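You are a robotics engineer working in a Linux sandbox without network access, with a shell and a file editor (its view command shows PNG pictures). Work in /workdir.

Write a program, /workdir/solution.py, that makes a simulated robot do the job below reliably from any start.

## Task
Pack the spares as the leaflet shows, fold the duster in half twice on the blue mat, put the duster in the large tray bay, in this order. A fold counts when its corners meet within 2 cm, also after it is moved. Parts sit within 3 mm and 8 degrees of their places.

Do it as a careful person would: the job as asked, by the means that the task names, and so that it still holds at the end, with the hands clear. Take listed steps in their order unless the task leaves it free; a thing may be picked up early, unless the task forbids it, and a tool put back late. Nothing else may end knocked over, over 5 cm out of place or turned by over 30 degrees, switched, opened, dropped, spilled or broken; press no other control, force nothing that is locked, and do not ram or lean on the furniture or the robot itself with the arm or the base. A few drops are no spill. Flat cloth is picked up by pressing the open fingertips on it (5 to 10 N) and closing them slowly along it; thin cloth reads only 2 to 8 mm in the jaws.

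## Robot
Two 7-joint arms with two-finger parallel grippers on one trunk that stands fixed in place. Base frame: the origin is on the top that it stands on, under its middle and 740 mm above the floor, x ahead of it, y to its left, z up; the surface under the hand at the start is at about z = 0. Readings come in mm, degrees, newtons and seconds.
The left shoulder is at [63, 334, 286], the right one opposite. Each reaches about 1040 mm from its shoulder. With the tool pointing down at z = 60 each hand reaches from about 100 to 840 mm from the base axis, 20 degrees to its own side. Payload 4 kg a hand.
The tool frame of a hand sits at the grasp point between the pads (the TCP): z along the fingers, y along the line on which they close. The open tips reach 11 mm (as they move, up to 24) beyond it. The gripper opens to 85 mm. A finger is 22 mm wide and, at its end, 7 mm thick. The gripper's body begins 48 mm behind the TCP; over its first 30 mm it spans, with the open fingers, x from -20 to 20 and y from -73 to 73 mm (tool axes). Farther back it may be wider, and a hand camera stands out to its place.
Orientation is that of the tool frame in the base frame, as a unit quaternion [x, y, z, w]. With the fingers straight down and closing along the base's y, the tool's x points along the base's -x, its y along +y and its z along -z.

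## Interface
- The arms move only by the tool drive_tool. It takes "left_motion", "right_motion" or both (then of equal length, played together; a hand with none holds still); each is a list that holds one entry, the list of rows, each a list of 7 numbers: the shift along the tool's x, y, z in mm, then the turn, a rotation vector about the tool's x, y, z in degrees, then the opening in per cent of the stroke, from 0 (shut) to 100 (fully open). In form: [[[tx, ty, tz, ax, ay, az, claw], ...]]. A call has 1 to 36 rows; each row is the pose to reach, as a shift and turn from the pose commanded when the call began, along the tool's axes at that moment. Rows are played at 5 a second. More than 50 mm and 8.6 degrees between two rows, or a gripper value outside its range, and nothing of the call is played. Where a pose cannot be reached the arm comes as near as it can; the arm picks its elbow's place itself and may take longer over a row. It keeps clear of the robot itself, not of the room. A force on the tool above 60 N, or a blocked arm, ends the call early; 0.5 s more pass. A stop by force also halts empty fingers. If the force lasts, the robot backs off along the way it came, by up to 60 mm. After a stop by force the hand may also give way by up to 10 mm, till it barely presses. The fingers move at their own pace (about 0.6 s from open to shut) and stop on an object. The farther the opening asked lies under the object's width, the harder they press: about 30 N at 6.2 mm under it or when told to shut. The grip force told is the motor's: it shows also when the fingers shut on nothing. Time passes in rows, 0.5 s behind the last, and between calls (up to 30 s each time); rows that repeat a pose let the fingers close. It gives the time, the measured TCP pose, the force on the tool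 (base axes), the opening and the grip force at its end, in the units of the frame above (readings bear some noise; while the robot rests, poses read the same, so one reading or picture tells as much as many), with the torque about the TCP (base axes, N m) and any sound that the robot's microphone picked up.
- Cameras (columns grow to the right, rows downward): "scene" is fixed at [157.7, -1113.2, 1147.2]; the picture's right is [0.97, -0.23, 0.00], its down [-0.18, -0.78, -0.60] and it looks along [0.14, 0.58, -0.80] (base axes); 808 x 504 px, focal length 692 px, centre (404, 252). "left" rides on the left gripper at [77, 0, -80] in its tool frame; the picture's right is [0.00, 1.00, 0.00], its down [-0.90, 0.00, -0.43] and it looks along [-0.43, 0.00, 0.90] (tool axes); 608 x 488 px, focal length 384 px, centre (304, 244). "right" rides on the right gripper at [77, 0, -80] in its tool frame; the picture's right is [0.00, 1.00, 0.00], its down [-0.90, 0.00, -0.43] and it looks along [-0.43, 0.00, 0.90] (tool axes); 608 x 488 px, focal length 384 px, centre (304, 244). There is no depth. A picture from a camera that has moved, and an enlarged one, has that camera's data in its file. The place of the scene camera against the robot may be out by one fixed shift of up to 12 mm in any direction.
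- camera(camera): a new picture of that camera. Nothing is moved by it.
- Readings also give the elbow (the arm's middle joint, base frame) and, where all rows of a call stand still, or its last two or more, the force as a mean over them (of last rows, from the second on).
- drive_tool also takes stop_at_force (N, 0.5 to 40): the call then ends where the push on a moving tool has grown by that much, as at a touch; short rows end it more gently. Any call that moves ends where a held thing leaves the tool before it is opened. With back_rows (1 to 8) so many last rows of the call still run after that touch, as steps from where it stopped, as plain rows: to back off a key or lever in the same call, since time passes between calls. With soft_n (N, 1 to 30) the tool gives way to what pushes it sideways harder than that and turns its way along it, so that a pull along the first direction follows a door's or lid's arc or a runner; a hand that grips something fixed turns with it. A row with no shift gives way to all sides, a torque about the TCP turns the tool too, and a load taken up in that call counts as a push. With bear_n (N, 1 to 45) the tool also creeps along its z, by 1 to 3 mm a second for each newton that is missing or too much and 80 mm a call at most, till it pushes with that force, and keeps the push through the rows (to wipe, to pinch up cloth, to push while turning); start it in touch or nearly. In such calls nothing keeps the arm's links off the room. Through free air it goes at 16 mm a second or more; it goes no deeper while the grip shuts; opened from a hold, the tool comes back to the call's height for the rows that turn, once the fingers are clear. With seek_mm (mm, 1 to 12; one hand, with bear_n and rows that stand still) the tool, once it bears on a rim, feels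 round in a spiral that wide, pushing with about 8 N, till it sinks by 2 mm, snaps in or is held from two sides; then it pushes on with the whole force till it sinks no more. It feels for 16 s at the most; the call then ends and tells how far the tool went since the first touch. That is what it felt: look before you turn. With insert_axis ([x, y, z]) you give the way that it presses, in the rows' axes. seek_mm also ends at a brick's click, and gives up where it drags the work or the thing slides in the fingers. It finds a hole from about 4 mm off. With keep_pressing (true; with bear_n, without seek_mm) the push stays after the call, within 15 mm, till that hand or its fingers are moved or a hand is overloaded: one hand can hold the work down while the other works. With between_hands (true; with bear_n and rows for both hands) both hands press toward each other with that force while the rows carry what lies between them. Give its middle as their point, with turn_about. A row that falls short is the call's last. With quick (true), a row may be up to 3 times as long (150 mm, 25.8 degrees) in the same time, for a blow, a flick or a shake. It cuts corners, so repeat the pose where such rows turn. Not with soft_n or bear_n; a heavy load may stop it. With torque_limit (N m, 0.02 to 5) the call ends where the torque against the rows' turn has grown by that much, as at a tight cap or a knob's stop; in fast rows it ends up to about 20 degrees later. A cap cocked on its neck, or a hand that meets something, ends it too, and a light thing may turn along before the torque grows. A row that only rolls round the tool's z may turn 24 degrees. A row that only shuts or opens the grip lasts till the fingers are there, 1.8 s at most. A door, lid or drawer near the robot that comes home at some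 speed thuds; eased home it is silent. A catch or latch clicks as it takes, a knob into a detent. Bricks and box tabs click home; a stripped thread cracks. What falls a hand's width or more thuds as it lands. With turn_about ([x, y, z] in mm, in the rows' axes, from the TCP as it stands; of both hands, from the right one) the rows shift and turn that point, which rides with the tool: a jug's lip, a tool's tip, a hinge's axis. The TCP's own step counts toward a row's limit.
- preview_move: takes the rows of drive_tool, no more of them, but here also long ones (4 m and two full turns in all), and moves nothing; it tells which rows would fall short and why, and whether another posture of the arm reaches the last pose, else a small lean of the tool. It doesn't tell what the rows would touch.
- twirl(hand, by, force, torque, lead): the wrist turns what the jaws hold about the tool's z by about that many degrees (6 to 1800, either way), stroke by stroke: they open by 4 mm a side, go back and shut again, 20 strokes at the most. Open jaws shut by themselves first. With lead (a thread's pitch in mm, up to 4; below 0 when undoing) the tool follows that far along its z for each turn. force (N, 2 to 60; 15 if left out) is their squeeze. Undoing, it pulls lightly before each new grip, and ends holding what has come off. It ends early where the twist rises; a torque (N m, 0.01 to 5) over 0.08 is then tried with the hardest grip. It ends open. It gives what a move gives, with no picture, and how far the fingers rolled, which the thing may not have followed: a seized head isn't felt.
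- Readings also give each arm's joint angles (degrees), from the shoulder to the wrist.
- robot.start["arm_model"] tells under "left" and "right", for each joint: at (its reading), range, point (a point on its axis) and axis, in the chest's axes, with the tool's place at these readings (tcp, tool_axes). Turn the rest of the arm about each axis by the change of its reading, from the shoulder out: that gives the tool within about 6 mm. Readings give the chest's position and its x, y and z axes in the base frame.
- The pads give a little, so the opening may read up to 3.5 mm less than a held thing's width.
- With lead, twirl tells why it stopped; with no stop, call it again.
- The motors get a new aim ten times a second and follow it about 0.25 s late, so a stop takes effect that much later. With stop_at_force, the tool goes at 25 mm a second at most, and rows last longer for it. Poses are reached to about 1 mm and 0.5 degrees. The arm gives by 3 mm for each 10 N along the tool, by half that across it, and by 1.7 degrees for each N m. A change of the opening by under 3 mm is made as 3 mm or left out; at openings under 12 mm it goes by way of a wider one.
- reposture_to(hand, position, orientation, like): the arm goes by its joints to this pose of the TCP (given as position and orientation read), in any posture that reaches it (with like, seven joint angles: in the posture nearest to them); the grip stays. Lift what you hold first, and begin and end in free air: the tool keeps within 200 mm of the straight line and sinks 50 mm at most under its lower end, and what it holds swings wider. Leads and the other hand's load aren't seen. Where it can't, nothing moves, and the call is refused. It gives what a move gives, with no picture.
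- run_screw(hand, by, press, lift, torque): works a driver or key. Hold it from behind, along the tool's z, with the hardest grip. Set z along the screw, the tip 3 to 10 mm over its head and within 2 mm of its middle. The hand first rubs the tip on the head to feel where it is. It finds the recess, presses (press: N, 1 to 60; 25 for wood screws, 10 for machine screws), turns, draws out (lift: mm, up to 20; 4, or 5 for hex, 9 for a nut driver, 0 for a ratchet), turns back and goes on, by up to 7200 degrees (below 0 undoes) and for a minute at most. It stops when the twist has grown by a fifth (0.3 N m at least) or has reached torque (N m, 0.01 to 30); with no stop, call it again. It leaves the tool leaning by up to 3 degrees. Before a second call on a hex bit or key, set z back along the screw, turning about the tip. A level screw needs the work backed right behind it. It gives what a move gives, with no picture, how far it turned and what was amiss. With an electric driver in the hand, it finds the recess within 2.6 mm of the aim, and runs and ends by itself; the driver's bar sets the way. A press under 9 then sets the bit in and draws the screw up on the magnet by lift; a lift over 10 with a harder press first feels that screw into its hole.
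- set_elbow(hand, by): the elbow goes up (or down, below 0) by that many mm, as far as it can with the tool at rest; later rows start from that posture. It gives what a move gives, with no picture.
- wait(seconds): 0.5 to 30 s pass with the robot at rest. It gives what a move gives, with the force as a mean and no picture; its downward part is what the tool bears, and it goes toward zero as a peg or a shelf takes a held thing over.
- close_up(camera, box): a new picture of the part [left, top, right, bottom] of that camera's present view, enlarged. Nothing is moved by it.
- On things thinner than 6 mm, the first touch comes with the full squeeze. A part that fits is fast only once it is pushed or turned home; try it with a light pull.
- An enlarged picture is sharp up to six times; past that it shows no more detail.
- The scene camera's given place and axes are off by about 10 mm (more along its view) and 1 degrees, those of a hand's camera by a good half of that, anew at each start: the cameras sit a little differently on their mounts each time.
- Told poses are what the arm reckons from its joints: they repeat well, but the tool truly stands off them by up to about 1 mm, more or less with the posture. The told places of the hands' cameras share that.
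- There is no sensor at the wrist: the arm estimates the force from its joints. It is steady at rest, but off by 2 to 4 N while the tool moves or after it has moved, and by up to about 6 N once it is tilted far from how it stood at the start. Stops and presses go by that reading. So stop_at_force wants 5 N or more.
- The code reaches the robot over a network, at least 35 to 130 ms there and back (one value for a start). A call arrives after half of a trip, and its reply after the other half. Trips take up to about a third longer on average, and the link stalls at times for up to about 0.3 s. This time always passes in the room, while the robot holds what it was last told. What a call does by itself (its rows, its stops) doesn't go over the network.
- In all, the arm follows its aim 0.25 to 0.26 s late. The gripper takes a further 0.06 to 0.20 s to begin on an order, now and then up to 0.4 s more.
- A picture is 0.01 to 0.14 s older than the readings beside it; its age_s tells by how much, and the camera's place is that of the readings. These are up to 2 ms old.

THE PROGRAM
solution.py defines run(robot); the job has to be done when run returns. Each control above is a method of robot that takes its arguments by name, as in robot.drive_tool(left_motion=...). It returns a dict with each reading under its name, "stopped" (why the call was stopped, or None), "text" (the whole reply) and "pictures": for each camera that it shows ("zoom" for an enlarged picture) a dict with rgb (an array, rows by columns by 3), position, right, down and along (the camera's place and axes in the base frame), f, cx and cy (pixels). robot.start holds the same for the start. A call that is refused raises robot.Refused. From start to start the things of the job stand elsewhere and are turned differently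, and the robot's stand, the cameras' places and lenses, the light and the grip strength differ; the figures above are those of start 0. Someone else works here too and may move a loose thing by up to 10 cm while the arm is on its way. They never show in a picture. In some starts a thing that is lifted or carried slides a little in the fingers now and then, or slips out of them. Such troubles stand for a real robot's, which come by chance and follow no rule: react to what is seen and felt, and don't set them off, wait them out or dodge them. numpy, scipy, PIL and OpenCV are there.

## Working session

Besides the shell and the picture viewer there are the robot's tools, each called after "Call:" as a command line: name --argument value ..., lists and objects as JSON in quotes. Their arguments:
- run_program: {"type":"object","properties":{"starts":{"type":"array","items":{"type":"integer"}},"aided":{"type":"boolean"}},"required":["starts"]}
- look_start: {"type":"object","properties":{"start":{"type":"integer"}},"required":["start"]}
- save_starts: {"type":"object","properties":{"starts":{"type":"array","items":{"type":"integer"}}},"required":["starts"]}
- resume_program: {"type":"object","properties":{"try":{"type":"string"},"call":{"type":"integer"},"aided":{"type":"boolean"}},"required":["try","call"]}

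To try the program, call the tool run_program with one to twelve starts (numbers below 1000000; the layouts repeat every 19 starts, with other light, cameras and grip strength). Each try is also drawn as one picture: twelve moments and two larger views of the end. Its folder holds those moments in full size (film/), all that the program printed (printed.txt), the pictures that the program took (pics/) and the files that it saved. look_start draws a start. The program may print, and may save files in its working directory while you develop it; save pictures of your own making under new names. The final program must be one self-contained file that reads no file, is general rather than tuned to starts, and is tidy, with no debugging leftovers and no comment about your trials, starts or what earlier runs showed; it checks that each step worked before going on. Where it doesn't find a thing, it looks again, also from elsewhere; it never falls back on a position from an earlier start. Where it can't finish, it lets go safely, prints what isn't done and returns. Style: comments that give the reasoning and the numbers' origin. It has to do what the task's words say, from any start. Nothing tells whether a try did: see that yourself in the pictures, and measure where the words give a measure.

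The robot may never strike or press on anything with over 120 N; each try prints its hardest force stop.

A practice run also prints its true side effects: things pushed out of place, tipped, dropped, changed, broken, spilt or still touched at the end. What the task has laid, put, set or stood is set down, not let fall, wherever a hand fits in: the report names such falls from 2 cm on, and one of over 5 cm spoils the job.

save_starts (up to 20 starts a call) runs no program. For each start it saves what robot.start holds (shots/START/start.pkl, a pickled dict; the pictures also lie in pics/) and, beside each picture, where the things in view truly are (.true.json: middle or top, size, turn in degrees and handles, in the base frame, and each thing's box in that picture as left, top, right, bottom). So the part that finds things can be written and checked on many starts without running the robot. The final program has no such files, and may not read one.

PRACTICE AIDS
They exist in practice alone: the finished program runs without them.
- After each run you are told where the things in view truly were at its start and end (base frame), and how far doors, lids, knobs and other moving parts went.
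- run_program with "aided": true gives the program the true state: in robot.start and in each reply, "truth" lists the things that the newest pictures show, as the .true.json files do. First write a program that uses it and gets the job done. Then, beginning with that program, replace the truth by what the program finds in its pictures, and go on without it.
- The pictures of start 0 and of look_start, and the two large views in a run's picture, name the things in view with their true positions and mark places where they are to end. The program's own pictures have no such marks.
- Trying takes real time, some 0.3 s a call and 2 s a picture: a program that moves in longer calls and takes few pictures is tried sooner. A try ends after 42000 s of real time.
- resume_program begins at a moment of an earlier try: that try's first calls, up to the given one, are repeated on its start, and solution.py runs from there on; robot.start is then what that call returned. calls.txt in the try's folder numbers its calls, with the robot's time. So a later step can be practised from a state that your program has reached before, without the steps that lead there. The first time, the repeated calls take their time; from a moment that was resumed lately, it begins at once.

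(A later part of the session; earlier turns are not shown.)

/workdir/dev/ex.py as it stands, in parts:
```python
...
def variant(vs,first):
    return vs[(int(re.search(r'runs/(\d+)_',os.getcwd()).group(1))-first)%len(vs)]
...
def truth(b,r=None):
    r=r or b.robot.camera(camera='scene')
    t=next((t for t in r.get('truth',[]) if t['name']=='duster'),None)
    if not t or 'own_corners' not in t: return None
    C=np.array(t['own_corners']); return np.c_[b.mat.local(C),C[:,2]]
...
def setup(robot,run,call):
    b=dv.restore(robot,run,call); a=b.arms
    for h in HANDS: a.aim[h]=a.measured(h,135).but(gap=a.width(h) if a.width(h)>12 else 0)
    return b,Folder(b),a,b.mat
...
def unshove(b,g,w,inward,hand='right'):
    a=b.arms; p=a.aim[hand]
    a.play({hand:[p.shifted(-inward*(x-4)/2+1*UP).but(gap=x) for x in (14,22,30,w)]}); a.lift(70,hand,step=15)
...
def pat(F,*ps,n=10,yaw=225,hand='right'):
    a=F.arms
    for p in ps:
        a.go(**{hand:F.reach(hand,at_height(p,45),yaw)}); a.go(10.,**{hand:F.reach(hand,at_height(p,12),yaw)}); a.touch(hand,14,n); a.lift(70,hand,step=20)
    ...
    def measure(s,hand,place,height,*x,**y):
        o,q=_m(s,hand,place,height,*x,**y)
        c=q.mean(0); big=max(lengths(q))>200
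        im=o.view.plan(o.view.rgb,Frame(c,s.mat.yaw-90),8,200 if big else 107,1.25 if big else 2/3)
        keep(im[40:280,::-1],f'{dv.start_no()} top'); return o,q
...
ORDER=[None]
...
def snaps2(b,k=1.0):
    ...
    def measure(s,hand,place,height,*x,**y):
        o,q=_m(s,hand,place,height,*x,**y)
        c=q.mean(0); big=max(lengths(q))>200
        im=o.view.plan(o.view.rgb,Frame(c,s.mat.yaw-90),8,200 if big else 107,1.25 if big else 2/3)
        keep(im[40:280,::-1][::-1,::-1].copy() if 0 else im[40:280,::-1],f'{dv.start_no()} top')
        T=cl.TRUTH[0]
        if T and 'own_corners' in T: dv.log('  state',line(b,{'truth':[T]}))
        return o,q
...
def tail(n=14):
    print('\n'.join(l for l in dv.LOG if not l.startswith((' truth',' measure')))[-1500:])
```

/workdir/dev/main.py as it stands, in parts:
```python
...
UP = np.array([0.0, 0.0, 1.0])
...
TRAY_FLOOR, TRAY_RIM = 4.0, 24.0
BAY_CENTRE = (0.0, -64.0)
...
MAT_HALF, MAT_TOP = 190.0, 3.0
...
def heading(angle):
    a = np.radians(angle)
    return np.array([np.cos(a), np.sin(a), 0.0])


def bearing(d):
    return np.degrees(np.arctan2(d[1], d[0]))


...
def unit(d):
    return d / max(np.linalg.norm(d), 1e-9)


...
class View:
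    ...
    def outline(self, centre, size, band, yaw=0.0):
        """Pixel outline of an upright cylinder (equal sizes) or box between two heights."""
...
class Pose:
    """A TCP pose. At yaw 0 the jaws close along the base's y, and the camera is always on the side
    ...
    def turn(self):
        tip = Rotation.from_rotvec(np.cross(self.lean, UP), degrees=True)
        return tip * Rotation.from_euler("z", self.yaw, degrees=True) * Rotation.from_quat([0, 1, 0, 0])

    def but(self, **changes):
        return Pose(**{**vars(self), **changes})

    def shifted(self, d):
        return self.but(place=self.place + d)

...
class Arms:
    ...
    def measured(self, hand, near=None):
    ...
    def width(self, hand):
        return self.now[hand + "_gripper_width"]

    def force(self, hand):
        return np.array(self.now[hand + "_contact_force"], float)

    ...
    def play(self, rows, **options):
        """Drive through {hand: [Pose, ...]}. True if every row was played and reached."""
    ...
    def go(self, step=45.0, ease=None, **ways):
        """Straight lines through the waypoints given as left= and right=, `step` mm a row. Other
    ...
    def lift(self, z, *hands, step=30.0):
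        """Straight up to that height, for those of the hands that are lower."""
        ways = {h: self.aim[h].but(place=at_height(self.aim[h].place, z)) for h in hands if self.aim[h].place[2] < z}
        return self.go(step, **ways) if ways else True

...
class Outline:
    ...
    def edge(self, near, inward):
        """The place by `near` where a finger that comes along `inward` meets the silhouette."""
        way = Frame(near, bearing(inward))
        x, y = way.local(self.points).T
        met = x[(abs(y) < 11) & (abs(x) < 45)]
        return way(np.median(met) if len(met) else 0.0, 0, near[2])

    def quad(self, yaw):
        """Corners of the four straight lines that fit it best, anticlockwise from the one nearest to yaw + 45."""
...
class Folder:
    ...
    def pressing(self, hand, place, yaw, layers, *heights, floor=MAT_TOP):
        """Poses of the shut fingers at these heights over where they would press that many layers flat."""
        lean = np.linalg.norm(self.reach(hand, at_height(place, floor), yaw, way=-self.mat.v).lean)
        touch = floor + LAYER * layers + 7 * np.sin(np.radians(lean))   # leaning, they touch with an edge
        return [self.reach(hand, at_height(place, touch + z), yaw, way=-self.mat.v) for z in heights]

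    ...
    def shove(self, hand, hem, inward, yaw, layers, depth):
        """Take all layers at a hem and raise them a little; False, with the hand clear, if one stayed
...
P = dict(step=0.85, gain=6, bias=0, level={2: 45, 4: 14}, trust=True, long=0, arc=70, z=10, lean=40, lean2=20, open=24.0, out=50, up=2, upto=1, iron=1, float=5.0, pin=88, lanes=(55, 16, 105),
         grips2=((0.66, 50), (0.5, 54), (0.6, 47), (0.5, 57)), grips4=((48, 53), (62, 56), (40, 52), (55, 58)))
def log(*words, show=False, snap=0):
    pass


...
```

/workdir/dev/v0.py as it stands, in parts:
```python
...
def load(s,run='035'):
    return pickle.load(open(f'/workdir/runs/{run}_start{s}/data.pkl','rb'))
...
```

```bash
cd /workdir && cat dev/src/f_outline.py dev/src/d_bench.py dev/src/z_run.py; cat dev/ex.py dev/cl.py dev/dv.py; cat dev/t.sh; nproc
```

```text
# --------------------------------------------------------------------------- the duster's shape

class Corner:
    """A tip of the silhouette: where it is, the ways its two edges run, the angle between them, and
    how like a square corner of one flat layer it is (0 to 1). A place on a hem may stand in for the
    corner that lies `short` mm farther on."""

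    def __init__(self, place, edges, angle, clean, short=0.0):
        self.place, self.edges, self.angle, self.clean, self.short = place, edges, angle, clean, short


class Outline:
    """The duster's silhouette on the level z: `points` in the base frame, anticlockwise, a millimetre apart."""
    HALF = 400

    def __init__(self, view, z):
        self.view, self.frame = view, Frame(view.place, 0)
        cover = np.uint8(self.plan(view.colour("orange"), z) > 0.5)
        blobs = cv2.findContours(cv2.morphologyEx(cover, cv2.MORPH_OPEN, np.ones((3, 3), np.uint8)),
                                 cv2.RETR_EXTERNAL, cv2.CHAIN_APPROX_NONE)[0]
        blob = max(blobs, key=cv2.contourArea, default=None)
        self.area = 0.0 if blob is None else cv2.contourArea(blob)
        if self.area < 3500:   # the oil dropper has its colour too, but even a tight wad is larger
            self.area = 0.0
            return
        self.mask = cv2.drawContours(np.zeros_like(cover), [blob], 0, 1, -1) > 0
        ring = blob[:, 0, ::-1] - float(self.HALF)
        ring = ring if cv2.contourArea(np.float32(ring), oriented=True) > 0 else ring[::-1]
        ring = ndimage.gaussian_filter1d(ring, 1.2, axis=0, mode="wrap")
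        run = np.r_[0, np.cumsum(np.linalg.norm(np.diff(ring, axis=0), axis=1))]
        self.points = self.frame(*(np.interp(np.arange(run[-1]), run, x) for x in ring.T), z)
        self.middle = self.frame(*(np.argwhere(self.mask).mean(axis=0) - self.HALF), z)
        x, y = view.project(self.points).T
        # Shut fingers reach up to row 310 in the middle of the picture, their knuckles to row 420.
        self.whole = bool(np.all((abs(x - 304) < 298) & (y > 5) & (y < np.clip(250 + abs(x - 304), 304, 410))))
        # Where the cloth slopes, its nap shines pale; the edge of a layer casts a shadow.
        depth, light = (cv2.GaussianBlur(self.plan(image, z), (0, 0), 1.5) for image in (view.rg - view.bg, view.light))
        self.flat = self.mask & (depth > np.percentile(depth[self.mask], 85) - 0.22) & (np.hypot(*np.gradient(light)) < 0.02)

    def plan(self, image, z):
        return self.view.plan(image, self.frame, z, self.HALF, 1.0)

    def likeness(self, place, inward, angle, radius):
        """How well the cloth round `place` agrees with a flat wedge of that angle: overlap over union."""
        u, v = np.mgrid[-radius:radius + 1, -radius:radius + 1]
        near = np.hypot(u, v) < radius
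        wedge = near & (abs(wrap(bearing((u, v)) - inward)) < angle / 2)
        a, b = np.round(self.frame.local(place)).astype(int) + self.HALF
        mask, flat = (np.pad(m, radius)[a:a + len(u), b:b + len(u)] for m in (self.mask, self.flat))
        return (flat & wedge).sum() / (mask & near | wedge).sum()

    def corners(self):
        ahead, back = (np.roll(self.points, k, axis=0) - self.points for k in (-26, 26))
        angles = (bearing(back.T) - bearing(ahead.T)) % 360
        found = []
        for i in np.flatnonzero((angles == ndimage.minimum_filter1d(angles, 41, mode="wrap")) & (angles < 135)):
            ring = np.roll(self.points, -i, axis=0)
            found.append(Corner(ring[0], [unit(ring[40 * k] - ring[6 * k]) for k in (1, -1)], angles[i],
                                self.likeness(ring[0], bearing(ahead[i]) + angles[i] / 2, 90, 50)))
        return found

    def pairs(self):
        """Places that two hands might take: any two tips, or a clean corner and a place far along its hem.
        The corner at that hem's end is often doubled over, and only falls open if it is left free."""
        corners = self.corners()
        pairs = [(a, b) for a in corners for b in corners if a is not b]
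        for corner in (c for c in corners if c.clean > 0.6):
            ring = np.roll(self.points, -np.linalg.norm(self.points - corner.place, axis=1).argmin(), axis=0)
            for k in (1, -1):
                end, held = ring[240 * k % len(ring)], ring[220 * k % len(ring)]
                if np.linalg.norm(end - corner.place) > 232 and self.straight(corner.place, end):
                    back = unit(ring[190 * k] - end)
                    stand_in = Corner(end, [back], 180, self.likeness(held, bearing(back) - 90 * k, 180, 32), DUSTER - 240)
                    pairs += [(corner, stand_in), (stand_in, corner)]
        return pairs

    def straight(self, a, b):
        """Whether the silhouette runs straight from a to b."""
        along = a + np.linspace(0.1, 0.9, 17)[:, None] * (b - a)
        return np.linalg.norm(along[:, None] - self.points, axis=2).min(axis=1).max() < 12

    def edge(self, near, inward):
        """The place by `near` where a finger that comes along `inward` meets the silhouette."""
        way = Frame(near, bearing(inward))
        x, y = way.local(self.points).T
        met = x[(abs(y) < 11) & (abs(x) < 45)]
        return way(np.median(met) if len(met) else 0.0, 0, near[2])

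    def quad(self, yaw):
        """Corners of the four straight lines that fit it best, anticlockwise from the one nearest to yaw + 45."""
        centre, _, turn = cv2.minAreaRect(np.float32(self.points[:, :2]))
        lines = []
        for k in range(4):
            side = Frame(centre, yaw + wrap(turn - yaw, 90) + 90 * k)
            x, y = side.local(self.points).T
            on = self.points[(x > 0.5 * x.max()) & (abs(y) < 0.75 * abs(y).max()), :2]
            dx, dy, x0, y0 = cv2.fitLine(np.float32(on), cv2.DIST_L1, 0, 0.01, 0.001).ravel()
            lines.append((dy, -dx, dx * y0 - dy * x0))
        meets = np.cross(lines, np.roll(lines, -1, axis=0))
        return np.c_[meets[:, :2] / meets[:, 2:], np.full(4, self.points[0, 2])]

    def misfit(self, quad):
        """How far each corner of the quad is from the silhouette, and the silhouette at worst from its sides."""
        sides = np.float32(quad[:, :2])
        return (np.linalg.norm(quad[:, None] - self.points, axis=2).min(axis=1),
                max(abs(cv2.pointPolygonTest(sides, (float(x), float(y)), True)) for x, y, _ in self.points[::3]))


def layers_at(view, frame):
    """Of a stack that fills the quarter u, v < 0 of `frame`: the corner of its top layer, and the corner
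    that shows farthest from it, each as (u, v). The edge of a layer shows on the next one as a thin dark line."""
    half, step = 70, 0.5
    cover = np.uint8(view.plan(view.colour("orange"), frame, frame.centre[2] + 7, half, step) > 0.5)
    inner = np.float32(cv2.erode(cover, np.ones((7, 7), np.uint8)))
    light = view.plan(view.light + view.rg / 2, frame, frame.centre[2] + 7, half, step) * inner
    wide, fine = (cv2.GaussianBlur(light, (0, 0), s) / (cv2.GaussianBlur(inner, (0, 0), s) + 1e-6) for s in (5, 1))
    # Averaged along either hem, the line has no gaps where the layers touch, and the grain is down to 0.005.
    lines = np.max([ndimage.gaussian_filter((wide - fine) * inner, blur) for blur in ((9, 0), (0, 9))], axis=0)
    marks, _ = ndimage.label(lines > 0.019, np.ones((3, 3)))
    spans = np.array([0] + [np.hypot(a.stop - a.start, b.stop - b.start) * step for a, b in ndimage.find_objects(marks)])
    free = (cover > 0) & (spans[marks] < 18)
    # Rays from well inside end where the top layer does.
    ways, reach = np.array([heading(a)[:2] for a in np.arange(0, 91)]), np.arange(0, 100, step)
    cells = (-48 + ways[:, None] * reach[:, None] + half) / step
    ends = ndimage.median_filter(reach[ndimage.map_coordinates(free, cells.T, order=0).argmin(axis=0)], 5)
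    rim = -48 + ways * ends[:, None]
    cloth = np.argwhere(cover) * step - half
    top, tips = rim[rim.sum(axis=1).argmax()], cloth[(cloth @ [[1, 1, 0.4], [0.4, 1, 1]]).argmax(axis=0)]
    return top, tips[np.linalg.norm(tips - top, axis=1).argmax()]


def lengths(quad):
    """Of a quad's sides: far, left, near, right."""
    return np.linalg.norm(quad - np.roll(quad, -1, axis=0), axis=1)


# --------------------------------------------------------------------------- the bench

PARKED = {"left": Pose((220, 110, 330), 135), "right": Pose((420, -470, 330), 135)}
ELBOW_UP = {"left": [54, -5, 0, 107, 0, 78, -2], "right": [-21, 10, 0, 91, 0, 79, -21]}   # joints there, with the rolls at 0
HOVER = 165.0   # TCP height from which what lies under the tool shows clear of the fingers and their load


class Bench:
    """The robot with what it has learnt about its cameras and the table."""

    def __init__(self, robot):
        self.robot, self.arms = robot, Arms(robot)
        self.mount = {hand: np.zeros(6) for hand in HANDS}
        self.white = {hand: np.ones(3) for hand in HANDS}
        self.tray = self.mat = None

    def look(self, hand, pose=None):
        if pose is not None:
            self.arms.go(**{hand: pose})
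        picture = self.robot.camera(camera=hand)["pictures"][hand]
        return View(picture, self.mount[hand], self.white[hand])

    def park(self, hand):
        """Up and back toward the arm's own side, in one line: a stretched arm can't go straight up.
        Work near its foot can wind the upper arm round, which would cost it reach; that is undone here."""
        arms, pose = self.arms, PARKED[hand]
        if np.linalg.norm(arms.aim[hand].place - pose.place) > 5:
            arms.go(**{hand: pose})
        if abs(np.subtract(arms.now[hand + "_joint angles"], ELBOW_UP[hand])).max() > 35:
            arms.reposture(hand, pose, ELBOW_UP[hand])

    def find_tray(self):
        """Look over the right arm's part of the table until the tray shows."""
        for x, y in ((400, -430), (480, -300), (420, -600), (300, -560), (560, -460)):
            tray = self.look("right", Pose((x, y, 330), 135)).tray()
            if tray is not None:
                self.tray = tray
                return
        raise Trouble("the tray was not found")

    def rings(self, view, reach, spares=RINGED):
        """Sightings of those empty holders that lie clear of the picture's edge and the fingers."""
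        found = []
        for spare in spares:
            x, y = view.project(self.tray(*spare.seat, RING_TOP / 2))
            if 35 < x < 573 and 35 < y < (255 if abs(x - 304) < 150 else 300):
                centre, quality = view.holder(spare, self.tray, reach)
                if quality > 0.4:
                    found.append((view, spare, view.project(centre)))
        return found

    def learn_tray(self):
        """Find the tray. Its grey floor tells the right camera's colour cast, its rings the true mount."""
        self.find_tray()
        # Near and far, turned and shifted: only so do a mount's shift and its twist come apart.
        views = [self.look("right", Pose(self.tray(u, v, z), self.tray.yaw + yaw)) for u, v, z, yaw in
                 ((-30, 30, 300, 180), (-20, 90, 170, 180), (-30, 70, 160, 265), (40, 110, 290, 265), (-30, 110, 170, 90))]
        floor = np.concatenate([view.plan(view.rgb, Frame(self.tray(u, -10), 0), TRAY_FLOOR, 16, 2).reshape(-1, 3)
                                for view in views for u in (-55, 55)])
        grey = np.median(floor[floor.min(axis=1) > 75], axis=0)   # not the fingers, nor outside the picture
        self.white["right"] = grey / grey[1]
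        for view in views:
            view.set_white(self.white["right"])
        for reach in (20, 5):
            seen = [s for view in views for s in self.rings(view, reach)]
            if len(seen) < 10:
                return False
            self.mount["right"], self.tray, miss = fit_mount(
                views, lambda tray: [view.project(tray(*spare.seat, (TRAY_FLOOR + RING_TOP) / 2)) - px for view, spare, px in seen],
                self.tray, self.mount["right"])
        log("calibrated right", self.mount["right"], len(seen), miss, self.tray.centre, self.tray.yaw)
        return miss < 0.6

    def learn_mat(self):
        """Find the mat, with its u toward the tray. Its blue and its edges calibrate the left camera."""
        for x, y in ((130, -110), (300, -100), (200, 50), (250, -220)):
            view = self.look("left", Pose.looking((x, y, 0), 480, 135))
            if (mat := view.mat()) is not None:
                break
        else:
            return False
        toward = bearing(self.tray.centre - mat.centre)
        self.mat = mat = Frame(mat.centre, toward + wrap(mat.yaw - toward, 90))
        blue = np.median(view.rgb[view.colour("mat") > 0.9], axis=0)
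        self.white["left"] = blue / blue[1] / np.exp((-0.31, 0, 0.26))   # the mat's own colour under white light
        views = [self.look("left", Pose.looking(mat(u, v), distance, mat.yaw + yaw, slant)) for u, v, distance, yaw, slant in
                 ((-40, 40, 480, 180, 0), (-110, 150, 240, 180, 25), (-70, 90, 330, 100, 20), (90, 110, 250, 180, 5), (20, 90, 400, 260, 10))]
        for reach in (25, 6):
            seen = [(view, k, view.mat_edge(Frame(self.mat.centre, self.mat.yaw + k), reach)) for view in views for k in (0, 90, 180, 270)]
            if sum(len(px) for _, _, px in seen) < 60:
                return False
            self.mount["left"], self.mat, miss = fit_mount(
                views, lambda mat: [(Frame(mat.centre, mat.yaw + k).local(view.hit(px, MAT_TOP))[:, 0] - MAT_HALF)
                                    * view.f / view.place[2] for view, k, px in seen], self.mat, self.mount["left"])
        log("calibrated left", self.mount["left"], sum(len(px) for _, _, px in seen), miss, self.mat.centre, self.mat.yaw, show=True)
        return miss < 0.6

    def get_bearings(self):
        self.arms.jaws(left=0, right=0)   # shut fingers hide least of the picture
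        self.park("left")
        if not any(self.learn_tray() for _ in range(3)):
            raise Trouble("the right camera could not be calibrated on the tray's rings")
        self.park("right")
        if not any(self.learn_mat() for _ in range(3)):
            raise Trouble("the blue mat was not found")
        self.park("left")


def log(*words, show=False, snap=0):
    pass


def run(robot):
    bench = Bench(robot)
    bench.get_bearings()
    Packer(bench).pack_all()
"""dev: experiment helpers"""
import sys,os,re; sys.path.insert(0,'/workdir/dev')
import dv, cl, main, numpy as np, cv2
from main import *
from PIL import Image
def variant(vs,first):
    return vs[(int(re.search(r'runs/(\d+)_',os.getcwd()).group(1))-first)%len(vs)]
SHOTS=[]
def keep(im,text='',size=(320,240)):
    im=cv2.resize(np.clip(im,0,255).astype(np.uint8),size,interpolation=cv2.INTER_AREA)
    cv2.putText(im,text,(2,12),0,.45,(255,255,255),1,cv2.LINE_AA); SHOTS.append(im)
    Image.fromarray(np.hstack(SHOTS)).save('shots.png')
def zoom(b,hand,target,half,text=''):
    pic=b.robot.camera(camera=hand)['pictures'][hand] if not hasattr(b,'_v') else None
    v=View(pic,b.mount[hand]); x,y=v.project(target); s=half*v.f/np.linalg.norm(target-v.place)
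    box=[int(max(x-s*4/3,0)),int(max(y-s,0)),int(min(x+s*4/3,607)),int(min(y+s,487))]
    r=b.robot.close_up(camera=hand,box=box); keep(r['pictures']['zoom']['rgb'],text); return r
def truth(b,r=None):
    r=r or b.robot.camera(camera='scene')
    t=next((t for t in r.get('truth',[]) if t['name']=='duster'),None)
    if not t or 'own_corners' not in t: return None
    C=np.array(t['own_corners']); return np.c_[b.mat.local(C),C[:,2]]
def show(C): return 'none' if C is None else ' '.join(','.join(str(int(round(x))) for x in c) for c in C)+f' |{cl.spread_of(C):.0f}'
def setup(robot,run,call):
    b=dv.restore(robot,run,call); a=b.arms
    for h in HANDS: a.aim[h]=a.measured(h,135).but(gap=a.width(h) if a.width(h)>12 else 0)
    return b,Folder(b),a,b.mat
def hem_at(o,p,inward):
    f=Frame(p,bearing(inward)); x,y=f.local(o.points).T
    m=(abs(y)<11)&(abs(x)<45); return f(np.median(x[m]),0,CLOTH_TOP)
def shove2(b,hem,inward,yaw,G,roll,force,out=8,hand='right',step=4):
    a=b.arms; w=G+out; yaw=135+wrap(yaw-135)
    g=Pose.of_tips(hem+(G-w/2)*inward,yaw,roll*inward,w)
    way=heading(yaw)*np.sign(heading(yaw)@(SHOULDER[hand]-hem))
    for _ in range(3): g=Pose.of_tips(hem+(G-w/2)*inward,yaw,Pose(g.place,yaw,roll*inward).eased(hand,way).lean,w)
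    a.go(**{hand:g.shifted(60*UP)}); a.go(15.,**{hand:g.shifted(12*UP)}); a.touch(hand,21)
    gaps=[w,w,w,*np.arange(w-step,12.5,-step),0,0,0]
    a.play({hand:[a.aim[hand].shifted(inward*(w-max(x,8))/2).but(gap=x) for x in gaps]},bear_n=force)
    return g,w
def unshove(b,g,w,inward,hand='right'):
    a=b.arms; p=a.aim[hand]
    a.play({hand:[p.shifted(-inward*(x-4)/2+1*UP).but(gap=x) for x in (14,22,30,w)]}); a.lift(70,hand,step=15)
def top(F,p,text,h=330,hand='left'):
    F.bench.park('left' if hand=='right' else 'right')
    o=F.view_of(hand,p,h); keep(o.view.plan(o.view.rgb,Frame(p,F.mat.yaw+90),8,160,1)[40:280],text); return o
SV=[]
def side(b,p,text,k=1):
    if not SV: SV.append(View(b.robot.camera(camera='scene')['pictures']['scene']))
    x,y=SV[0].project(p)
    r=b.robot.close_up(camera='scene',box=[int(x-80*k),int(y-60*k),int(x+80*k),int(y+60*k)]); keep(r['pictures']['zoom']['rgb'],text); print(text,show(truth(b,r)),b.arms.width('right'))
def shove3(b,hem,inward,yaw,G,h,force,end=0,look=None,out=8,r0=None,hand='right'):
    """roll grows so that both tips stay down on a step of h mm"""
    a=b.arms; w=G+out; yaw=135+wrap(yaw-135)
    way=heading(yaw)*np.sign(heading(yaw)@(SHOULDER[hand]-hem))
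    def pose(x):
        roll=r0 if r0 is not None else np.degrees(h/(max(x,14)+7)); tips=at_height(hem,MAT_TOP+h/2)+(G-max(x,8)/2)*inward
        g=Pose.of_tips(tips,yaw,roll*inward,x)
        for _ in range(3): g=Pose.of_tips(tips,yaw,Pose(g.place,yaw,roll*inward).eased(hand,way).lean,x)
        return g
    g=pose(w)
    a.go(**{hand:g.shifted(60*UP)}); a.go(15.,**{hand:g.shifted(12*UP)}); a.touch(hand,21)
    gaps=[w,w,w,*np.arange(w-4,max(12.5,end),-4),end,end,end]
    parts=[gaps] if look is None else [[x for x in gaps if lo<=x<hi] for hi,lo in((99,36),(36,22),(22,13),(13,0))]
    for part in parts:
        dz=a.aim[hand].place[2]-pose(a.aim[hand].gap).place[2]
        a.play({hand:[pose(x).shifted(dz*UP) for x in part]},bear_n=force)
        if look: look(part[-1])
    return g,w
def pat(F,*ps,n=10,yaw=225,hand='right'):
    a=F.arms
    for p in ps:
        a.go(**{hand:F.reach(hand,at_height(p,45),yaw)}); a.go(10.,**{hand:F.reach(hand,at_height(p,12),yaw)}); a.touch(hand,14,n); a.lift(70,hand,step=20)
FLAT={0:75,13:122,4:159,6:129}
def corner_err(b,q):
    """true corners against the quad's: (du,dv outward-positive, z)"""
    C=truth(b)
    if C is None: return 'none'
    Q=b.mat.local(q); out=[]
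    for k in range(4):
        i=np.linalg.norm(C[:,:2]-Q[k],axis=1).argmin(); s=np.sign(Q[k]-Q.mean(0))
        out.append(','.join(str(int(round(x))) for x in (*((C[i,:2]-Q[k])*s),C[i,2])))
    return '  '.join(out)
def zooms(b,o,ps,half,hand='left',text=''):
    v=o.view
    for p in ps:
        x,y=v.project(p); s=half*v.f/np.linalg.norm(p-v.place)
        r=b.robot.close_up(camera=hand,box=[int(max(x-s*4/3,0)),int(max(y-s,0)),int(min(x+s*4/3,607)),int(min(y+s,487))]); keep(r['pictures']['zoom']['rgb'],text)
def snaps(b,k=1.0):
    """scene close-up + truth at each log(..., snap=1)"""
    def snap(text,v):
        if v!=1: keep(v.rgb[130:430,104:504],f'{dv.start_no()}'+text); return ''
        if not SV: SV.append(View(b.robot.camera(camera='scene')['pictures']['scene']))
        p=b.arms.measured('right').place.copy(); p[2]=max(p[2]-90,15); x,y=SV[0].project(p)
        r=b.robot.close_up(camera='scene',box=[int(x-80*k),int(y-60*k),int(x+80*k),int(y+60*k)]); keep(r['pictures']['zoom']['rgb'],f'{dv.start_no()}'+text)
        return show(truth(b,r))
    dv.SNAP[0]=snap
    _m=Folder.measure
    def measure(s,hand,place,height,*x,**y):
        o,q=_m(s,hand,place,height,*x,**y)
        c=q.mean(0); big=max(lengths(q))>200
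        im=o.view.plan(o.view.rgb,Frame(c,s.mat.yaw-90),8,200 if big else 107,1.25 if big else 2/3)
        keep(im[40:280,::-1],f'{dv.start_no()} top'); return o,q
    Folder.measure=measure
def sidev(b,p,text,k=1):
    if not SV: SV.append(View(b.robot.camera(camera='scene')['pictures']['scene']))
    x,y=SV[0].project(p)
    r=b.robot.close_up(camera='scene',box=[int(x-80*k),int(y-60*k),int(x+80*k),int(y+60*k)]); keep(r['pictures']['zoom']['rgb'],f'{dv.start_no()} '+text)
    C=truth(b,r); return C
ORDER=[None]
def order(C):
    """B_right,T_right,T_left,B_left from a half-fold: c_i neighbours in the list are hem neighbours"""
    r=[i for i in range(4) if C[i,0]>C[:,0].mean()]; l=[i for i in range(4) if i not in r]
    nb=lambda i:[j for j in l if (j-i)%2][0]
    r.sort(key=lambda i:C[i,2]+C[nb(i),2]); ORDER[0]=[r[0],r[1],nb(r[1]),nb(r[0])]
def rep(b,p,text,hand='left',pic=True):
    C=sidev(b,p,text) if pic else truth(b)
    if C is None: print(text,'none'); return
    if ORDER[0] is None: order(C)
    C=C[ORDER[0]]; i=lambda v:','.join(str(int(round(x))) for x in v)
    print(f'{text}: Br {i(C[0])} Tr{i(C[1]-C[0])} Bl {i(C[3])} Tl{i(C[2]-C[3])} |{cl.spread_of(C):.0f} w{b.arms.width(hand)}')
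    return C
def line(b,r=None):
    C=truth(b,r)
    if C is None: return 'none'
    if ORDER[0] is None: order(C)
    C=C[ORDER[0]]; i=lambda v:','.join(str(int(round(x))) for x in v)
    return f'Br {i(C[0])} Tr{i(C[1]-C[0])} Bl {i(C[3])} Tl{i(C[2]-C[3])} |{cl.spread_of(C):.0f}'
def snaps2(b,k=1.0):
    def snap(text,v):
        if v!=1: keep(v.rgb[:456],f'{dv.start_no()}'+text); return ''
        if not SV: SV.append(View(b.robot.camera(camera='scene')['pictures']['scene']))
        h=min(HANDS,key=lambda h:np.linalg.norm((b.arms.measured(h).place-b.mat(120,60,100))*(1,1,2))*(0.3 if b.arms.width(h)>1 else 1))
        p=b.arms.measured(h).place.copy(); p[2]=max(p[2]*0.5-10,15); x,y=SV[0].project(p)
        r=b.robot.close_up(camera='scene',box=[int(x-80*k),int(y-60*k),int(x+80*k),int(y+60*k)]); keep(r['pictures']['zoom']['rgb'],f'{dv.start_no()}'+text)
        return line(b,r)
    dv.SNAP[0]=snap
    _m=Folder.measure
    def measure(s,hand,place,height,*x,**y):
        o,q=_m(s,hand,place,height,*x,**y)
        c=q.mean(0); big=max(lengths(q))>200
        im=o.view.plan(o.view.rgb,Frame(c,s.mat.yaw-90),8,200 if big else 107,1.25 if big else 2/3)
        keep(im[40:280,::-1][::-1,::-1].copy() if 0 else im[40:280,::-1],f'{dv.start_no()} top')
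        T=cl.TRUTH[0]
        if T and 'own_corners' in T: dv.log('  state',line(b,{'truth':[T]}))
        return o,q
    Folder.measure=measure
def tail(n=14):
    print('\n'.join(l for l in dv.LOG if not l.startswith((' truth',' measure')))[-1500:])
"""dev: tiles of every duster outline with truth, choices"""
import sys; sys.path.insert(0,'/workdir/dev')
import dv, pickle, numpy as np, cv2; from dv import main
from main import *
from PIL import Image
TILES=[]; DATA=[]; TRUTH=[None]; MAT=[None]
def px(p):
    u,v=MAT[0].local(p).T; return np.stack([(290-v)*.5,(250-u)*.5],-1).round().astype(int)
def tile(view):
    m=MAT[0]; u,v=np.meshgrid(250-np.arange(230)*2.,290-np.arange(210)*2.,indexing='ij')
    if m.local(view.place)[0]>260: u=u+220; v=v-120
    q=view.project(m(u,v,5)).astype(np.float32)
    return np.ascontiguousarray(np.clip(cv2.remap(view.rgb,q[...,0],q[...,1],cv2.INTER_LINEAR),0,255).astype(np.uint8))
def save():
    if TILES: Image.fromarray(np.hstack(TILES)).save('tiles.png')
    pickle.dump(DATA,open('looks.pkl','wb'))
_look=Bench.look
def look(s,hand,pose=None):
    if pose is not None: s.arms.go(**{hand:pose})
    r=s.robot.camera(camera=hand); TRUTH[0]=next((t for t in r.get('truth',[]) if t['name']=='duster'),None)
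    return View(r['pictures'][hand],s.mount[hand],s.white[hand])
Bench.look=look
def spread_of(C): return max(np.linalg.norm(a-b) for a in C for b in C)
_view_of=Folder.view_of
_view_tail=Folder.view_tail
def view_of(s,hand=None,place=None,height=None):
    o=_view_of(s,hand,place,height) if hand else _view_tail(s); MAT[0]=s.mat; t=tile(o.view); T=TRUTH[0]; C=None
    if T and 'own_corners' in T:
        C=np.array(T['own_corners']); main.log(' truth',' '.join(','.join(str(int(round(x))) for x in c) for c in np.c_[s.mat.local(C),C[:,2]]),f'|{spread_of(C):.0f}',T['lies_open'])
        for p in px(C+(s.mat.u*-220+s.mat.v*120)*(s.mat.local(o.view.place)[0]>260)): cv2.circle(t,tuple(map(int,p)),2,(0,255,0),-1)
    cv2.putText(t,f"{dv.start_no()}:{dv.CALLS[0]} {o.area/729:.0f}%",(2,11),0,.4,(255,255,255),1,cv2.LINE_AA)
    TILES.append(t); DATA.append((dv.CALLS[0],C,T and T.get('lies_open'),list(s.sure),list(s.used))); save()
    return o
Folder.view_of=view_of; Folder.view_tail=view_of
_pinch=Folder.pinch
def pinch(s,grips,*a,**k):
    if TILES:
        for h,g in grips.items():
            c=g.place+g.turn.apply(22*UP); d=heading(g.yaw+90)*g.gap/2
            cv2.line(TILES[-1],*[tuple(map(int,px(c+k*d))) for k in(1,-1)],(0,255,255) if h=='left' else (255,0,255),1)
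        save()
    return _pinch(s,grips,*a,**k)
Folder.pinch=pinch
import sys,os,pickle,re; sys.path.insert(0,'/workdir/dev')
import numpy as np, importlib, main
importlib.reload(main)
np.set_printoptions(precision=1,suppress=True,linewidth=170)
def fmt(w):
    if isinstance(w,(float,np.floating)): return f'{w:.2f}'.rstrip('0').rstrip('.')
    return str(w)
LOG=[]; BENCH=[]
SNAP=[None]
def log(*w,show=False,snap=0):
    if snap and SNAP[0]: w=(*w,SNAP[0](w[0],snap))
    s=' '.join(map(fmt,w)); LOG.append(s)
    with open('log.txt','a') as f: f.write(f'[{CALLS[0]}] '+s+'\n')
    if (show and not QUIET) or VERBOSE: print(s)
    if BENCH and BENCH[0].tray is not None:
        b=BENCH[0]; pickle.dump(dict(mount=b.mount,white=b.white,tray=(b.tray.centre,b.tray.yaw),mat=b.mat and (b.mat.centre,b.mat.yaw)),open('bench.pkl','wb'))
VERBOSE=False; QUIET=False; CALLS=[0]
main.log=log
_init=main.Bench.__init__
class Counted:
    def __init__(s,r): s._r=r
    def __getattr__(s,k):
        a=getattr(s._r,k)
        if not callable(a) or k=='Refused': return a
        def f(*x,**y):
            CALLS[0]+=1; r=a(*x,**y)
            if 'left_joint angles' in r:
                with open('joints.txt','a') as fj: fj.write(f"{CALLS[0]} "+' | '.join(' '.join(f'{x:.0f}' for x in (*r[h+'_position'],))+' : '+' '.join(f'{x:.0f}' for x in r[h+'_joint angles']) for h in main.HANDS)+'\n')
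            if k=='drive_tool':
                st=r['stopped']; note=[]
                if st and 'as was asked' not in st: note.append(st[:150])
                for h in main.HANDS:
                    F=np.array(r[h+'_contact_force'])
                    if np.linalg.norm(F)>12: note.append(f'{h} F {F}')
                    if r[h+'_elbow'][2]<260: note.append(f"{h} elbow {r[h+'_elbow']}")
                note+=[f'{q}: {str(r[q])[:100]}' for q in r if not q.startswith(('stops so far','left_','right_','chest','time_s','text','truth','pictures','stopped','left joints allow','right joints allow'))]
                if note: log('  !!',*note)
            return r
        return f
def init(s,robot): _init(s,Counted(robot)); BENCH[:]=[s]
main.Bench.__init__=init
def start_no(): return int(re.search(r'start(\d+)',os.getcwd()).group(1))
def restore(robot,run,call=0):
    """Bench with the calibration of an earlier try, for resume_program"""
    b=main.Bench(robot); d=pickle.load(open(f'/workdir/runs/{run}/bench.pkl','rb')); CALLS[0]=call
    b.mount,b.white,b.tray=d['mount'],d['white'],main.Frame(*d['tray']); b.mat=d['mat'] and main.Frame(*d['mat'])
    return b
_play=main.Arms.play
def play(s,rows,**o):
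    ok=_play(s,rows,**o)
    if not ok and not s.now['stopped']: log('  !! short',*[(h[0],(s.measured(h).place-r[-1].place).round().tolist()) for h,r in rows.items()])
    return ok
main.Arms.play=play
#!/bin/bash
# t.sh glob [regex]: cloth log lines
for r in /workdir/runs/$1; do echo "== ${r##*/}"; grep -E "${2:-truth|measure|held|askew|no pat|raised|shove|shut|hung|open|turned|!!}" $r/log.txt | grep -v '!! [a-z]* F \[[^]]*\]\( right F [^]]*\]\)\?$' | sed -E "s/  */ /g; s/\[ /[/g; s/ \]/]/g; s/([0-9][0-9])\.[0-9]* /\1 /g; s/\.[0-9]*\]/]/g" | cut -c1-${3:-150}; done
2
```

```bash
cd /workdir && ls runs | tail -8; for r in runs/103* runs/105* runs/106*; do echo == $r; grep -v '!! [a-z]* F' $r/log.txt | cut -c1-170; tail -2 $r/calls.txt | cut -c1-150; done; cat solution.py; python3 -c "
import json,glob
d=json.load(open(glob.glob('shots/0/pics/*scene*.true.json')[0]))
print([t for t in (d if isinstance(d,list) else d['things']) if 'duster' in t['name']])"
```

```text
099_start0
100_start6
101_start0
102_start6
103_start0
104_start6
105_start0
106_start6
== runs/103_start0
[114]  truth 177,142,5 163,150,11 -101,157,6 -99,155,4 |278 0.5
[114]  measure [278.7 138.9 273.5 134.4] [13.2  5.9  0.6  1.6] 8.32 True
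[114]   state Br 177,142,5 Tr-13,8,6 Bl -99,155,4 Tl-2,2,2 |278
[119]   shoved 50 1.19 3.1
[121]   raised 3.1 0 
[124]   held 3.1 Br -61,129,25 Tr-11,15,15 Bl -99,155,4 Tl-1,4,2 |52
[126]   open Br -52,139,29 Tr-37,8,-3 Bl -99,155,4 Tl-1,4,2 |57
[128]   turned Br -59,140,27 Tr-37,8,-20 Bl -99,155,4 Tl-1,4,2 |49
[132]   smoothed Br -66,140,29 Tr-32,8,-22 Bl -99,155,4 Tl-1,4,2 |45
[136]   smoothed Br -97,148,13 Tr3,0,-6 Bl -99,155,4 Tl-1,4,2 |13
[140]   smoothed Br -96,148,13 Tr1,0,-6 Bl -99,155,4 Tl-1,4,2 |13
[147]  truth -95,152,12 -95,148,7 -100,159,6 -99,155,4 |12 0.27
[147]  measure [144.6 141.1 136.4 140. ] [ 4.5 10.4  2.2  2.4] 7.24 True
[147]   state Br -95,152,12 Tr1,-4,-5 Bl -99,155,4 Tl-1,4,2 |12
146 320.6 s drive_tool
147 320.7 s camera
== runs/105_start0
[114]  truth 177,142,5 163,150,11 -101,157,6 -99,155,4 |278 0.5
[114]  measure [278.7 138.9 273.5 134.4] [13.2  5.9  0.6  1.6] 8.32 True
[114]   state Br 177,142,5 Tr-13,8,6 Bl -99,155,4 Tl-2,2,2 |278
[120]   shoved 50 1.19 3.1 3.1
[122]   raised 3.1 0 
[125]   held 3.1 Br -61,129,26 Tr-11,16,14 Bl -99,155,4 Tl-1,4,2 |52
[128]   turned Br -61,140,27 Tr-37,7,-20 Bl -99,155,4 Tl-1,4,2 |48
[138]   smoothed Br -99,144,14 Tr3,4,-7 Bl -99,155,4 Tl-1,4,2 |17
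[145]  truth -97,148,13 -95,148,7 -100,159,6 -99,155,4 |13 0.26
[145]  measure [146.4 141.2 133.4 139.9] [ 5.2 10.9  1.2  4.8] 7.55 True
[145]   state Br -97,148,13 Tr3,0,-6 Bl -99,155,4 Tl-1,4,2 |13
[152]   shoved 53 2.2 8.1 7.6
[154]   raised 7.3 0 
[156]   hung 7.3 Br -94,54,213 Tr1,21,-10 Bl -98,75,183 Tl0,0,6 |37
[159]   held 6.4 Br 337,-8,43 Tr18,-2,-12 Bl 359,-5,12 Tl0,1,6 |38
[162]   open Br 373,3,29 Tr5,-8,-8 Bl 376,0,5 Tl16,-1,11 |25
[169]   smoothed Br 379,3,18 Tr-2,-4,-7 Bl 372,-2,5 Tl20,6,0 |21
[176]  truth 381,1,17 376,-2,10 393,3,5 371,-2,5 |22 0.26
[176]  measure [133.6 136.8 139.7 143.3] [9.7 3.  3.  4.9] 7.97 True
[176]   state Br 381,1,17 Tr-4,-3,-7 Bl 371,-2,5 Tl21,6,0 |22
175 391.0 s drive_tool
176 391.1 s camera
== runs/106_start6
[170]  truth -100,156,4 -96,157,5 177,154,4 167,157,10 |277 0.5
[170]  measure [279.4 139.8 271.2 130.3] [4.9 9.7 0.2 0.6] 6.47 True
[170]   state Br 177,154,4 Tr-10,3,6 Bl -96,157,5 Tl-4,-1,-1 |277
[176]   shoved 50 0.99 4.8 4.8
[178]   raised 4.4 0 
[181]   held 4.4 Br -48,154,28 Tr0,-3,6 Bl -95,156,6 Tl-1,1,1 |55
[184]   turned Br -75,162,22 Tr-21,-4,-5 Bl -96,157,4 Tl-3,0,1 |29
[194]   smoothed Br -85,162,20 Tr-11,-3,-7 Bl -96,157,4 Tl-4,-1,1 |21
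[201]  truth -99,156,5 -96,157,4 -86,163,18 -97,160,11 |20 0.27
[201]  measure [139.  145.5 137.5 137. ] [2.  4.3 3.6 1.6] 3.18 True
[201]   state Br -86,163,18 Tr-11,-3,-7 Bl -96,157,4 Tl-4,-1,1 |20
[208]   shoved 53 1.2 10.9 9.5
[211]   shoved 62 1.2 9.9 9.9
[214]   shoved 69 1.2 9.2 8.8
[216]   raised 8.5 0 
[218]   hung 8.5 Br -88,66,203 Tr-6,1,2 Bl -94,67,196 Tl-3,0,7 |9
[221]   held 6.5 Br 346,-15,36 Tr1,5,2 Bl 349,-10,19 Tl1,4,8 |19
[224]   open Br 386,-15,18 Tr0,6,-5 Bl 376,-10,5 Tl8,3,7 |17
[231]   smoothed Br 439,-15,11 Tr0,7,-4 Bl 436,-23,5 Tl1,18,0 |18
[238]  truth 435,-5,5 435,-22,5 438,-14,10 438,-7,5 |17 0.26
[238]  measure [128.7 141.2 143.2 138.2] [0.8 3.7 4.3 7.8] 7.21 False
[238]   state Br 438,-14,10 Tr0,7,-5 Bl 435,-22,5 Tl0,17,0 |17
237 546.5 s drive_tool
238 546.6 s camera
import sys; sys.path.insert(0,'/workdir/dev')
from ex import *
def run(robot):
    r,call,k=variant([('074_start0',112,{}),('076_start6',168,{})],105)
    b,F,a,mat=setup(robot,r,call); dv.QUIET=True; P.update(k); snaps2(b)
    F.fold_twice(*F.measure('left',mat(45,85),460),0)
    F.put_away(*F.measure('left',mat(-30,85),330),0)
    F.measure('right',b.tray(*BAY_CENTRE),300); tail()
[{'name': 'duster', 'centre': [184.0, -192.0, 23.0], 'corners': [[257.0, -252.0, 4.0], [275.0, -135.0, 19.0], [106.0, -166.0, 31.0], [86.0, -217.0, 16.0]], 'top_z': 65.0, 'own_corners': [[86.0, -217.0, 16.0], [173.0, -241.0, 5.0], [193.0, -240.0, 18.0], [220.0, -118.0, 4.0]], 'lies_open': 0.24, 'box': [285, 195, 372, 251]}]
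```

```bash
cd /workdir && python3 dev/shots.py 0.8 6 '106_start6' && python3 -c "
from PIL import Image; print(Image.open('tmp/m.png').size)"; cat dev/shots.py
```

```text
(1536, 384)
import sys,glob
from PIL import Image
sc,cols=float(sys.argv[1]),int(sys.argv[2]); rows=[]
for pat in sys.argv[3:]:
    pat,_,sl=pat.partition('@')
    for f in sorted(glob.glob(f'/workdir/runs/{pat}/shots.png')):
        im=Image.open(f); ts=[im.crop((i,0,i+320,240)) for i in range(0,im.size[0],320)]
        if sl: ts=eval(f'ts[{sl}]')
        rows+=[ts[i:i+cols] for i in range(0,len(ts),cols)]
W=max(map(len,rows)); M=Image.new('RGB',(320*W,240*len(rows)))
for r,ts in enumerate(rows):
    for c,t in enumerate(ts): M.paste(t,(320*c,240*r))
M.resize((int(M.size[0]*sc),int(M.size[1]*sc)),Image.LANCZOS).save('/workdir/tmp/m.png')
```

View /workdir/tmp/m.png

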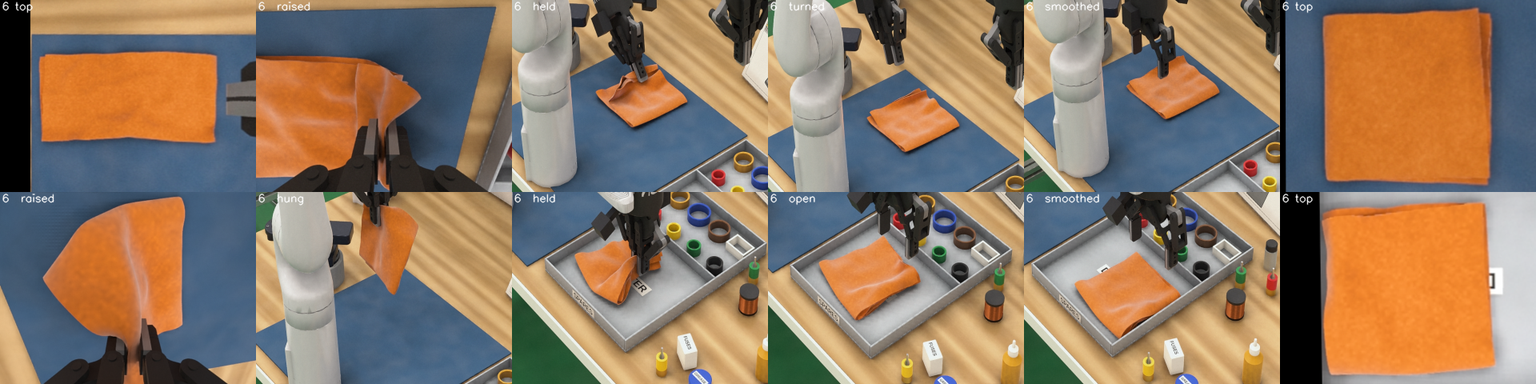

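```bash
cd /workdir
cat > dev/ex2.py <<'E'
from ex import *
def probe(F,hand,yaw,spots,floor,deep=-1.5):
    a=F.arms; out=[]
    rows=[F.pressing(hand,s,yaw,0,16,7,deep,deep,floor=floor) for s in spots]
    a.go(**{hand:rows[0][0].shifted(50*UP)}); a.go(**{hand:rows[0][0]})
    last=rows[0][0]
    for r in rows:
        a.play({hand:[last]+r}); last=r[0]
        m=a.measured(hand); out.append((m.place[2]+m.turn.apply(24*UP)[2]-floor,a.force(hand)[2]))
    a.play({hand:[last]}); a.lift(110,hand)
    return np.array(out)
def scan(b,F,hand,yaw,corner,du,dv,floor):
    """finger's inner corner at d along the diagonal"""
    ds=np.array([-8,0,4,8,12,16,20,26,34]); w=heading(yaw)
    half=lambda d:11 if abs(d@w)>.7 else 7
    o=probe(F,hand,yaw,[corner+(d-half(du))*du+(d-half(dv))*dv for d in ds],floor)
    C=truth(b); C=b.mat(C[:,0],C[:,1])-corner
    print('inside',np.c_[C@du,C@dv].round().astype(int).tolist(),'\n z',' '.join(f'{d}:{z:.1f}/{f:.0f}' for d,(z,f) in zip(ds,o)))
def carry_edge(F,outline,quad,depth,share=0.6,end=70):
    arms,tray=F.arms,F.bench.tray
    inward=unit(quad[1]-quad[0]); hem=outline.edge(share*quad[0]+(1-share)*quad[3],inward)
    if not (depth:=F.shove('right',hem,inward,bearing(inward)-90,4,depth)): return
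    held=arms.aim['right'].but(lean=0*UP)
    arms.go(15.,right=[held.shifted(d*inward+z*UP) for d,z in((15,66),(25,140))])
    dv.log('  hung',arms.width('right'),snap=1)
    v=BAY_CENTRE[1]+(outline.middle-held.place)@np.cross(inward,UP)*-1
    arms.go(20.,right=[Pose(tray(u,w,200),tray.yaw+90) for u,w in((-120,10),(-70,v))])
    arms.go(12.,-tray.u,right=[Pose(tray(u,v,z),tray.yaw+90) for u,z in((-70,165),(-50,130),(-10,80),(end+7-depth,38))])
    dv.log('  held',arms.width('right'),snap=1)
    F.unshove('right',-tray.u,depth-6); dv.log('  open',snap=1)
    F.pat('right',tray.yaw+90,[tray(u,v+w) for u in(end-40,end-25,end-10) for w in(-20,0,20)],4,TRAY_FLOOR)
E
cat > solution.py <<'E'
import sys; sys.path.insert(0,'/workdir/dev')
from ex2 import *
def run(robot):
    r,call,k=variant([('076_start6',201,{}),('074_start0',147,{})],107)
    b,F,a,mat=setup(robot,r,call); dv.QUIET=True; P.update(k); snaps2(b)
    o,q=F.measure('left',mat(-30,85),330)
    C=truth(b); i=np.argsort(-C[:,2]); ORDER[0]=[i[0],i[1],i[2],i[3]]
    scan(b,F,'left',F.yaw,q[1],unit(q[0]-q[1]),unit(q[2]-q[1]),MAT_TOP); dv.log(' probed',snap=1)
    carry_edge(F,o,q,36)
    F.measure('right',b.tray(*BAY_CENTRE),300); tail()
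E
```

```text
(no output)
```

Call:
resume_program --try "106_start6" --call 201 --aided true

```text
start 6: the program crashed; ended at 470 s after 2 calls; force stops 0; side effects: none; picture: runs/107_start6/film.png
truly, at the start (base frame, mm): spares tray middle [389.0, -438.0, 12.0], turned -45.0 degrees; red wire nozzle middle [615.0, -474.0, 23.0], turned -31.0 degrees; yellow wire nozzle middle [413.0, -666.0, 23.0], turned -77.0 degrees; green wire nozzle middle [561.0, -465.0, 23.0], turned -75.0 degrees; spare sensor middle [615.0, -416.0, 23.0], turned -34.0 degrees; oil dropper middle [577.0, -654.0, 37.0], turned -20.0 degrees; grease pot middle [475.0, -701.0, 16.0], turned -46.0 degrees; test wire spool middle [552.0, -525.0, 17.0], turned -35.0 degrees; fuse pack middle [452.0, -638.0, 16.0], turned -69.0 degrees; duster middle [184.0, -192.0, 23.0], its own corners [[86.0, -217.0, 16.0], [173.0, -241.0, 5.0], [193.0, -240.0, 18.0], [220.0, -118.0, 4.0]], 24% lying open; blue mat top [159.0, -201.0, 3.0], turned -45.0 degrees; large tray bay top [344.0, -483.0, 4.0], turned -45.0 degrees; leaflet middle [606.0, -135.0, 133.0], turned -55.0 degrees
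truly, at the end (base frame, mm): spares tray middle [389.0, -438.0, 12.0], turned -45.0 degrees; red wire nozzle middle [615.0, -474.0, 23.0], turned -31.0 degrees; yellow wire nozzle middle [413.0, -666.0, 23.0], turned -77.0 degrees; green wire nozzle middle [561.0, -465.0, 23.0], turned -75.0 degrees; spare sensor middle [615.0, -416.0, 23.0], turned -34.0 degrees; oil dropper middle [577.0, -654.0, 37.0], turned -20.0 degrees; grease pot middle [475.0, -701.0, 16.0], turned -46.0 degrees; test wire spool middle [552.0, -525.0, 17.0], turned -35.0 degrees; fuse pack middle [452.0, -638.0, 16.0], turned -69.0 degrees; duster middle [202.0, -112.0, 7.0], its own corners [[198.0, -20.0, 5.0], [201.0, -22.0, 4.0], [212.0, -25.0, 18.0], [202.0, -19.0, 11.0]], 27% lying open; blue mat top [159.0, -201.0, 3.0], turned -45.0 degrees; large tray bay top [344.0, -483.0, 4.0], turned -45.0 degrees; leaflet middle [606.0, -135.0, 133.0], turned -55.0 degrees
Traceback (most recent call last):
  File "solution.py", line 6, in run
    o,q=F.measure('left',mat(-30,85),330)
        ~~~~~~~~~^^^^^^^^^^^^^^^^^^^^^^^^
  File "/workdir/dev/ex.py", line 144, in measure
    if T and 'own_corners' in T: dv.log('  state',line(b,{'truth':[T]}))
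                                                  ~~~~^^^^^^^^^^^^^^^^^
  File "/workdir/dev/ex.py", line 125, in line
    if ORDER[0] is None: order(C)
                         ~~~~~^^^
  File "/workdir/dev/ex.py", line 114, in order
    r.sort(key=lambda i:C[i,2]+C[nb(i),2]); ORDER[0]=[r[0],r[1],nb(r[1]),nb(r[0])]
                                                           ~^^^
IndexError: list index out of range
```

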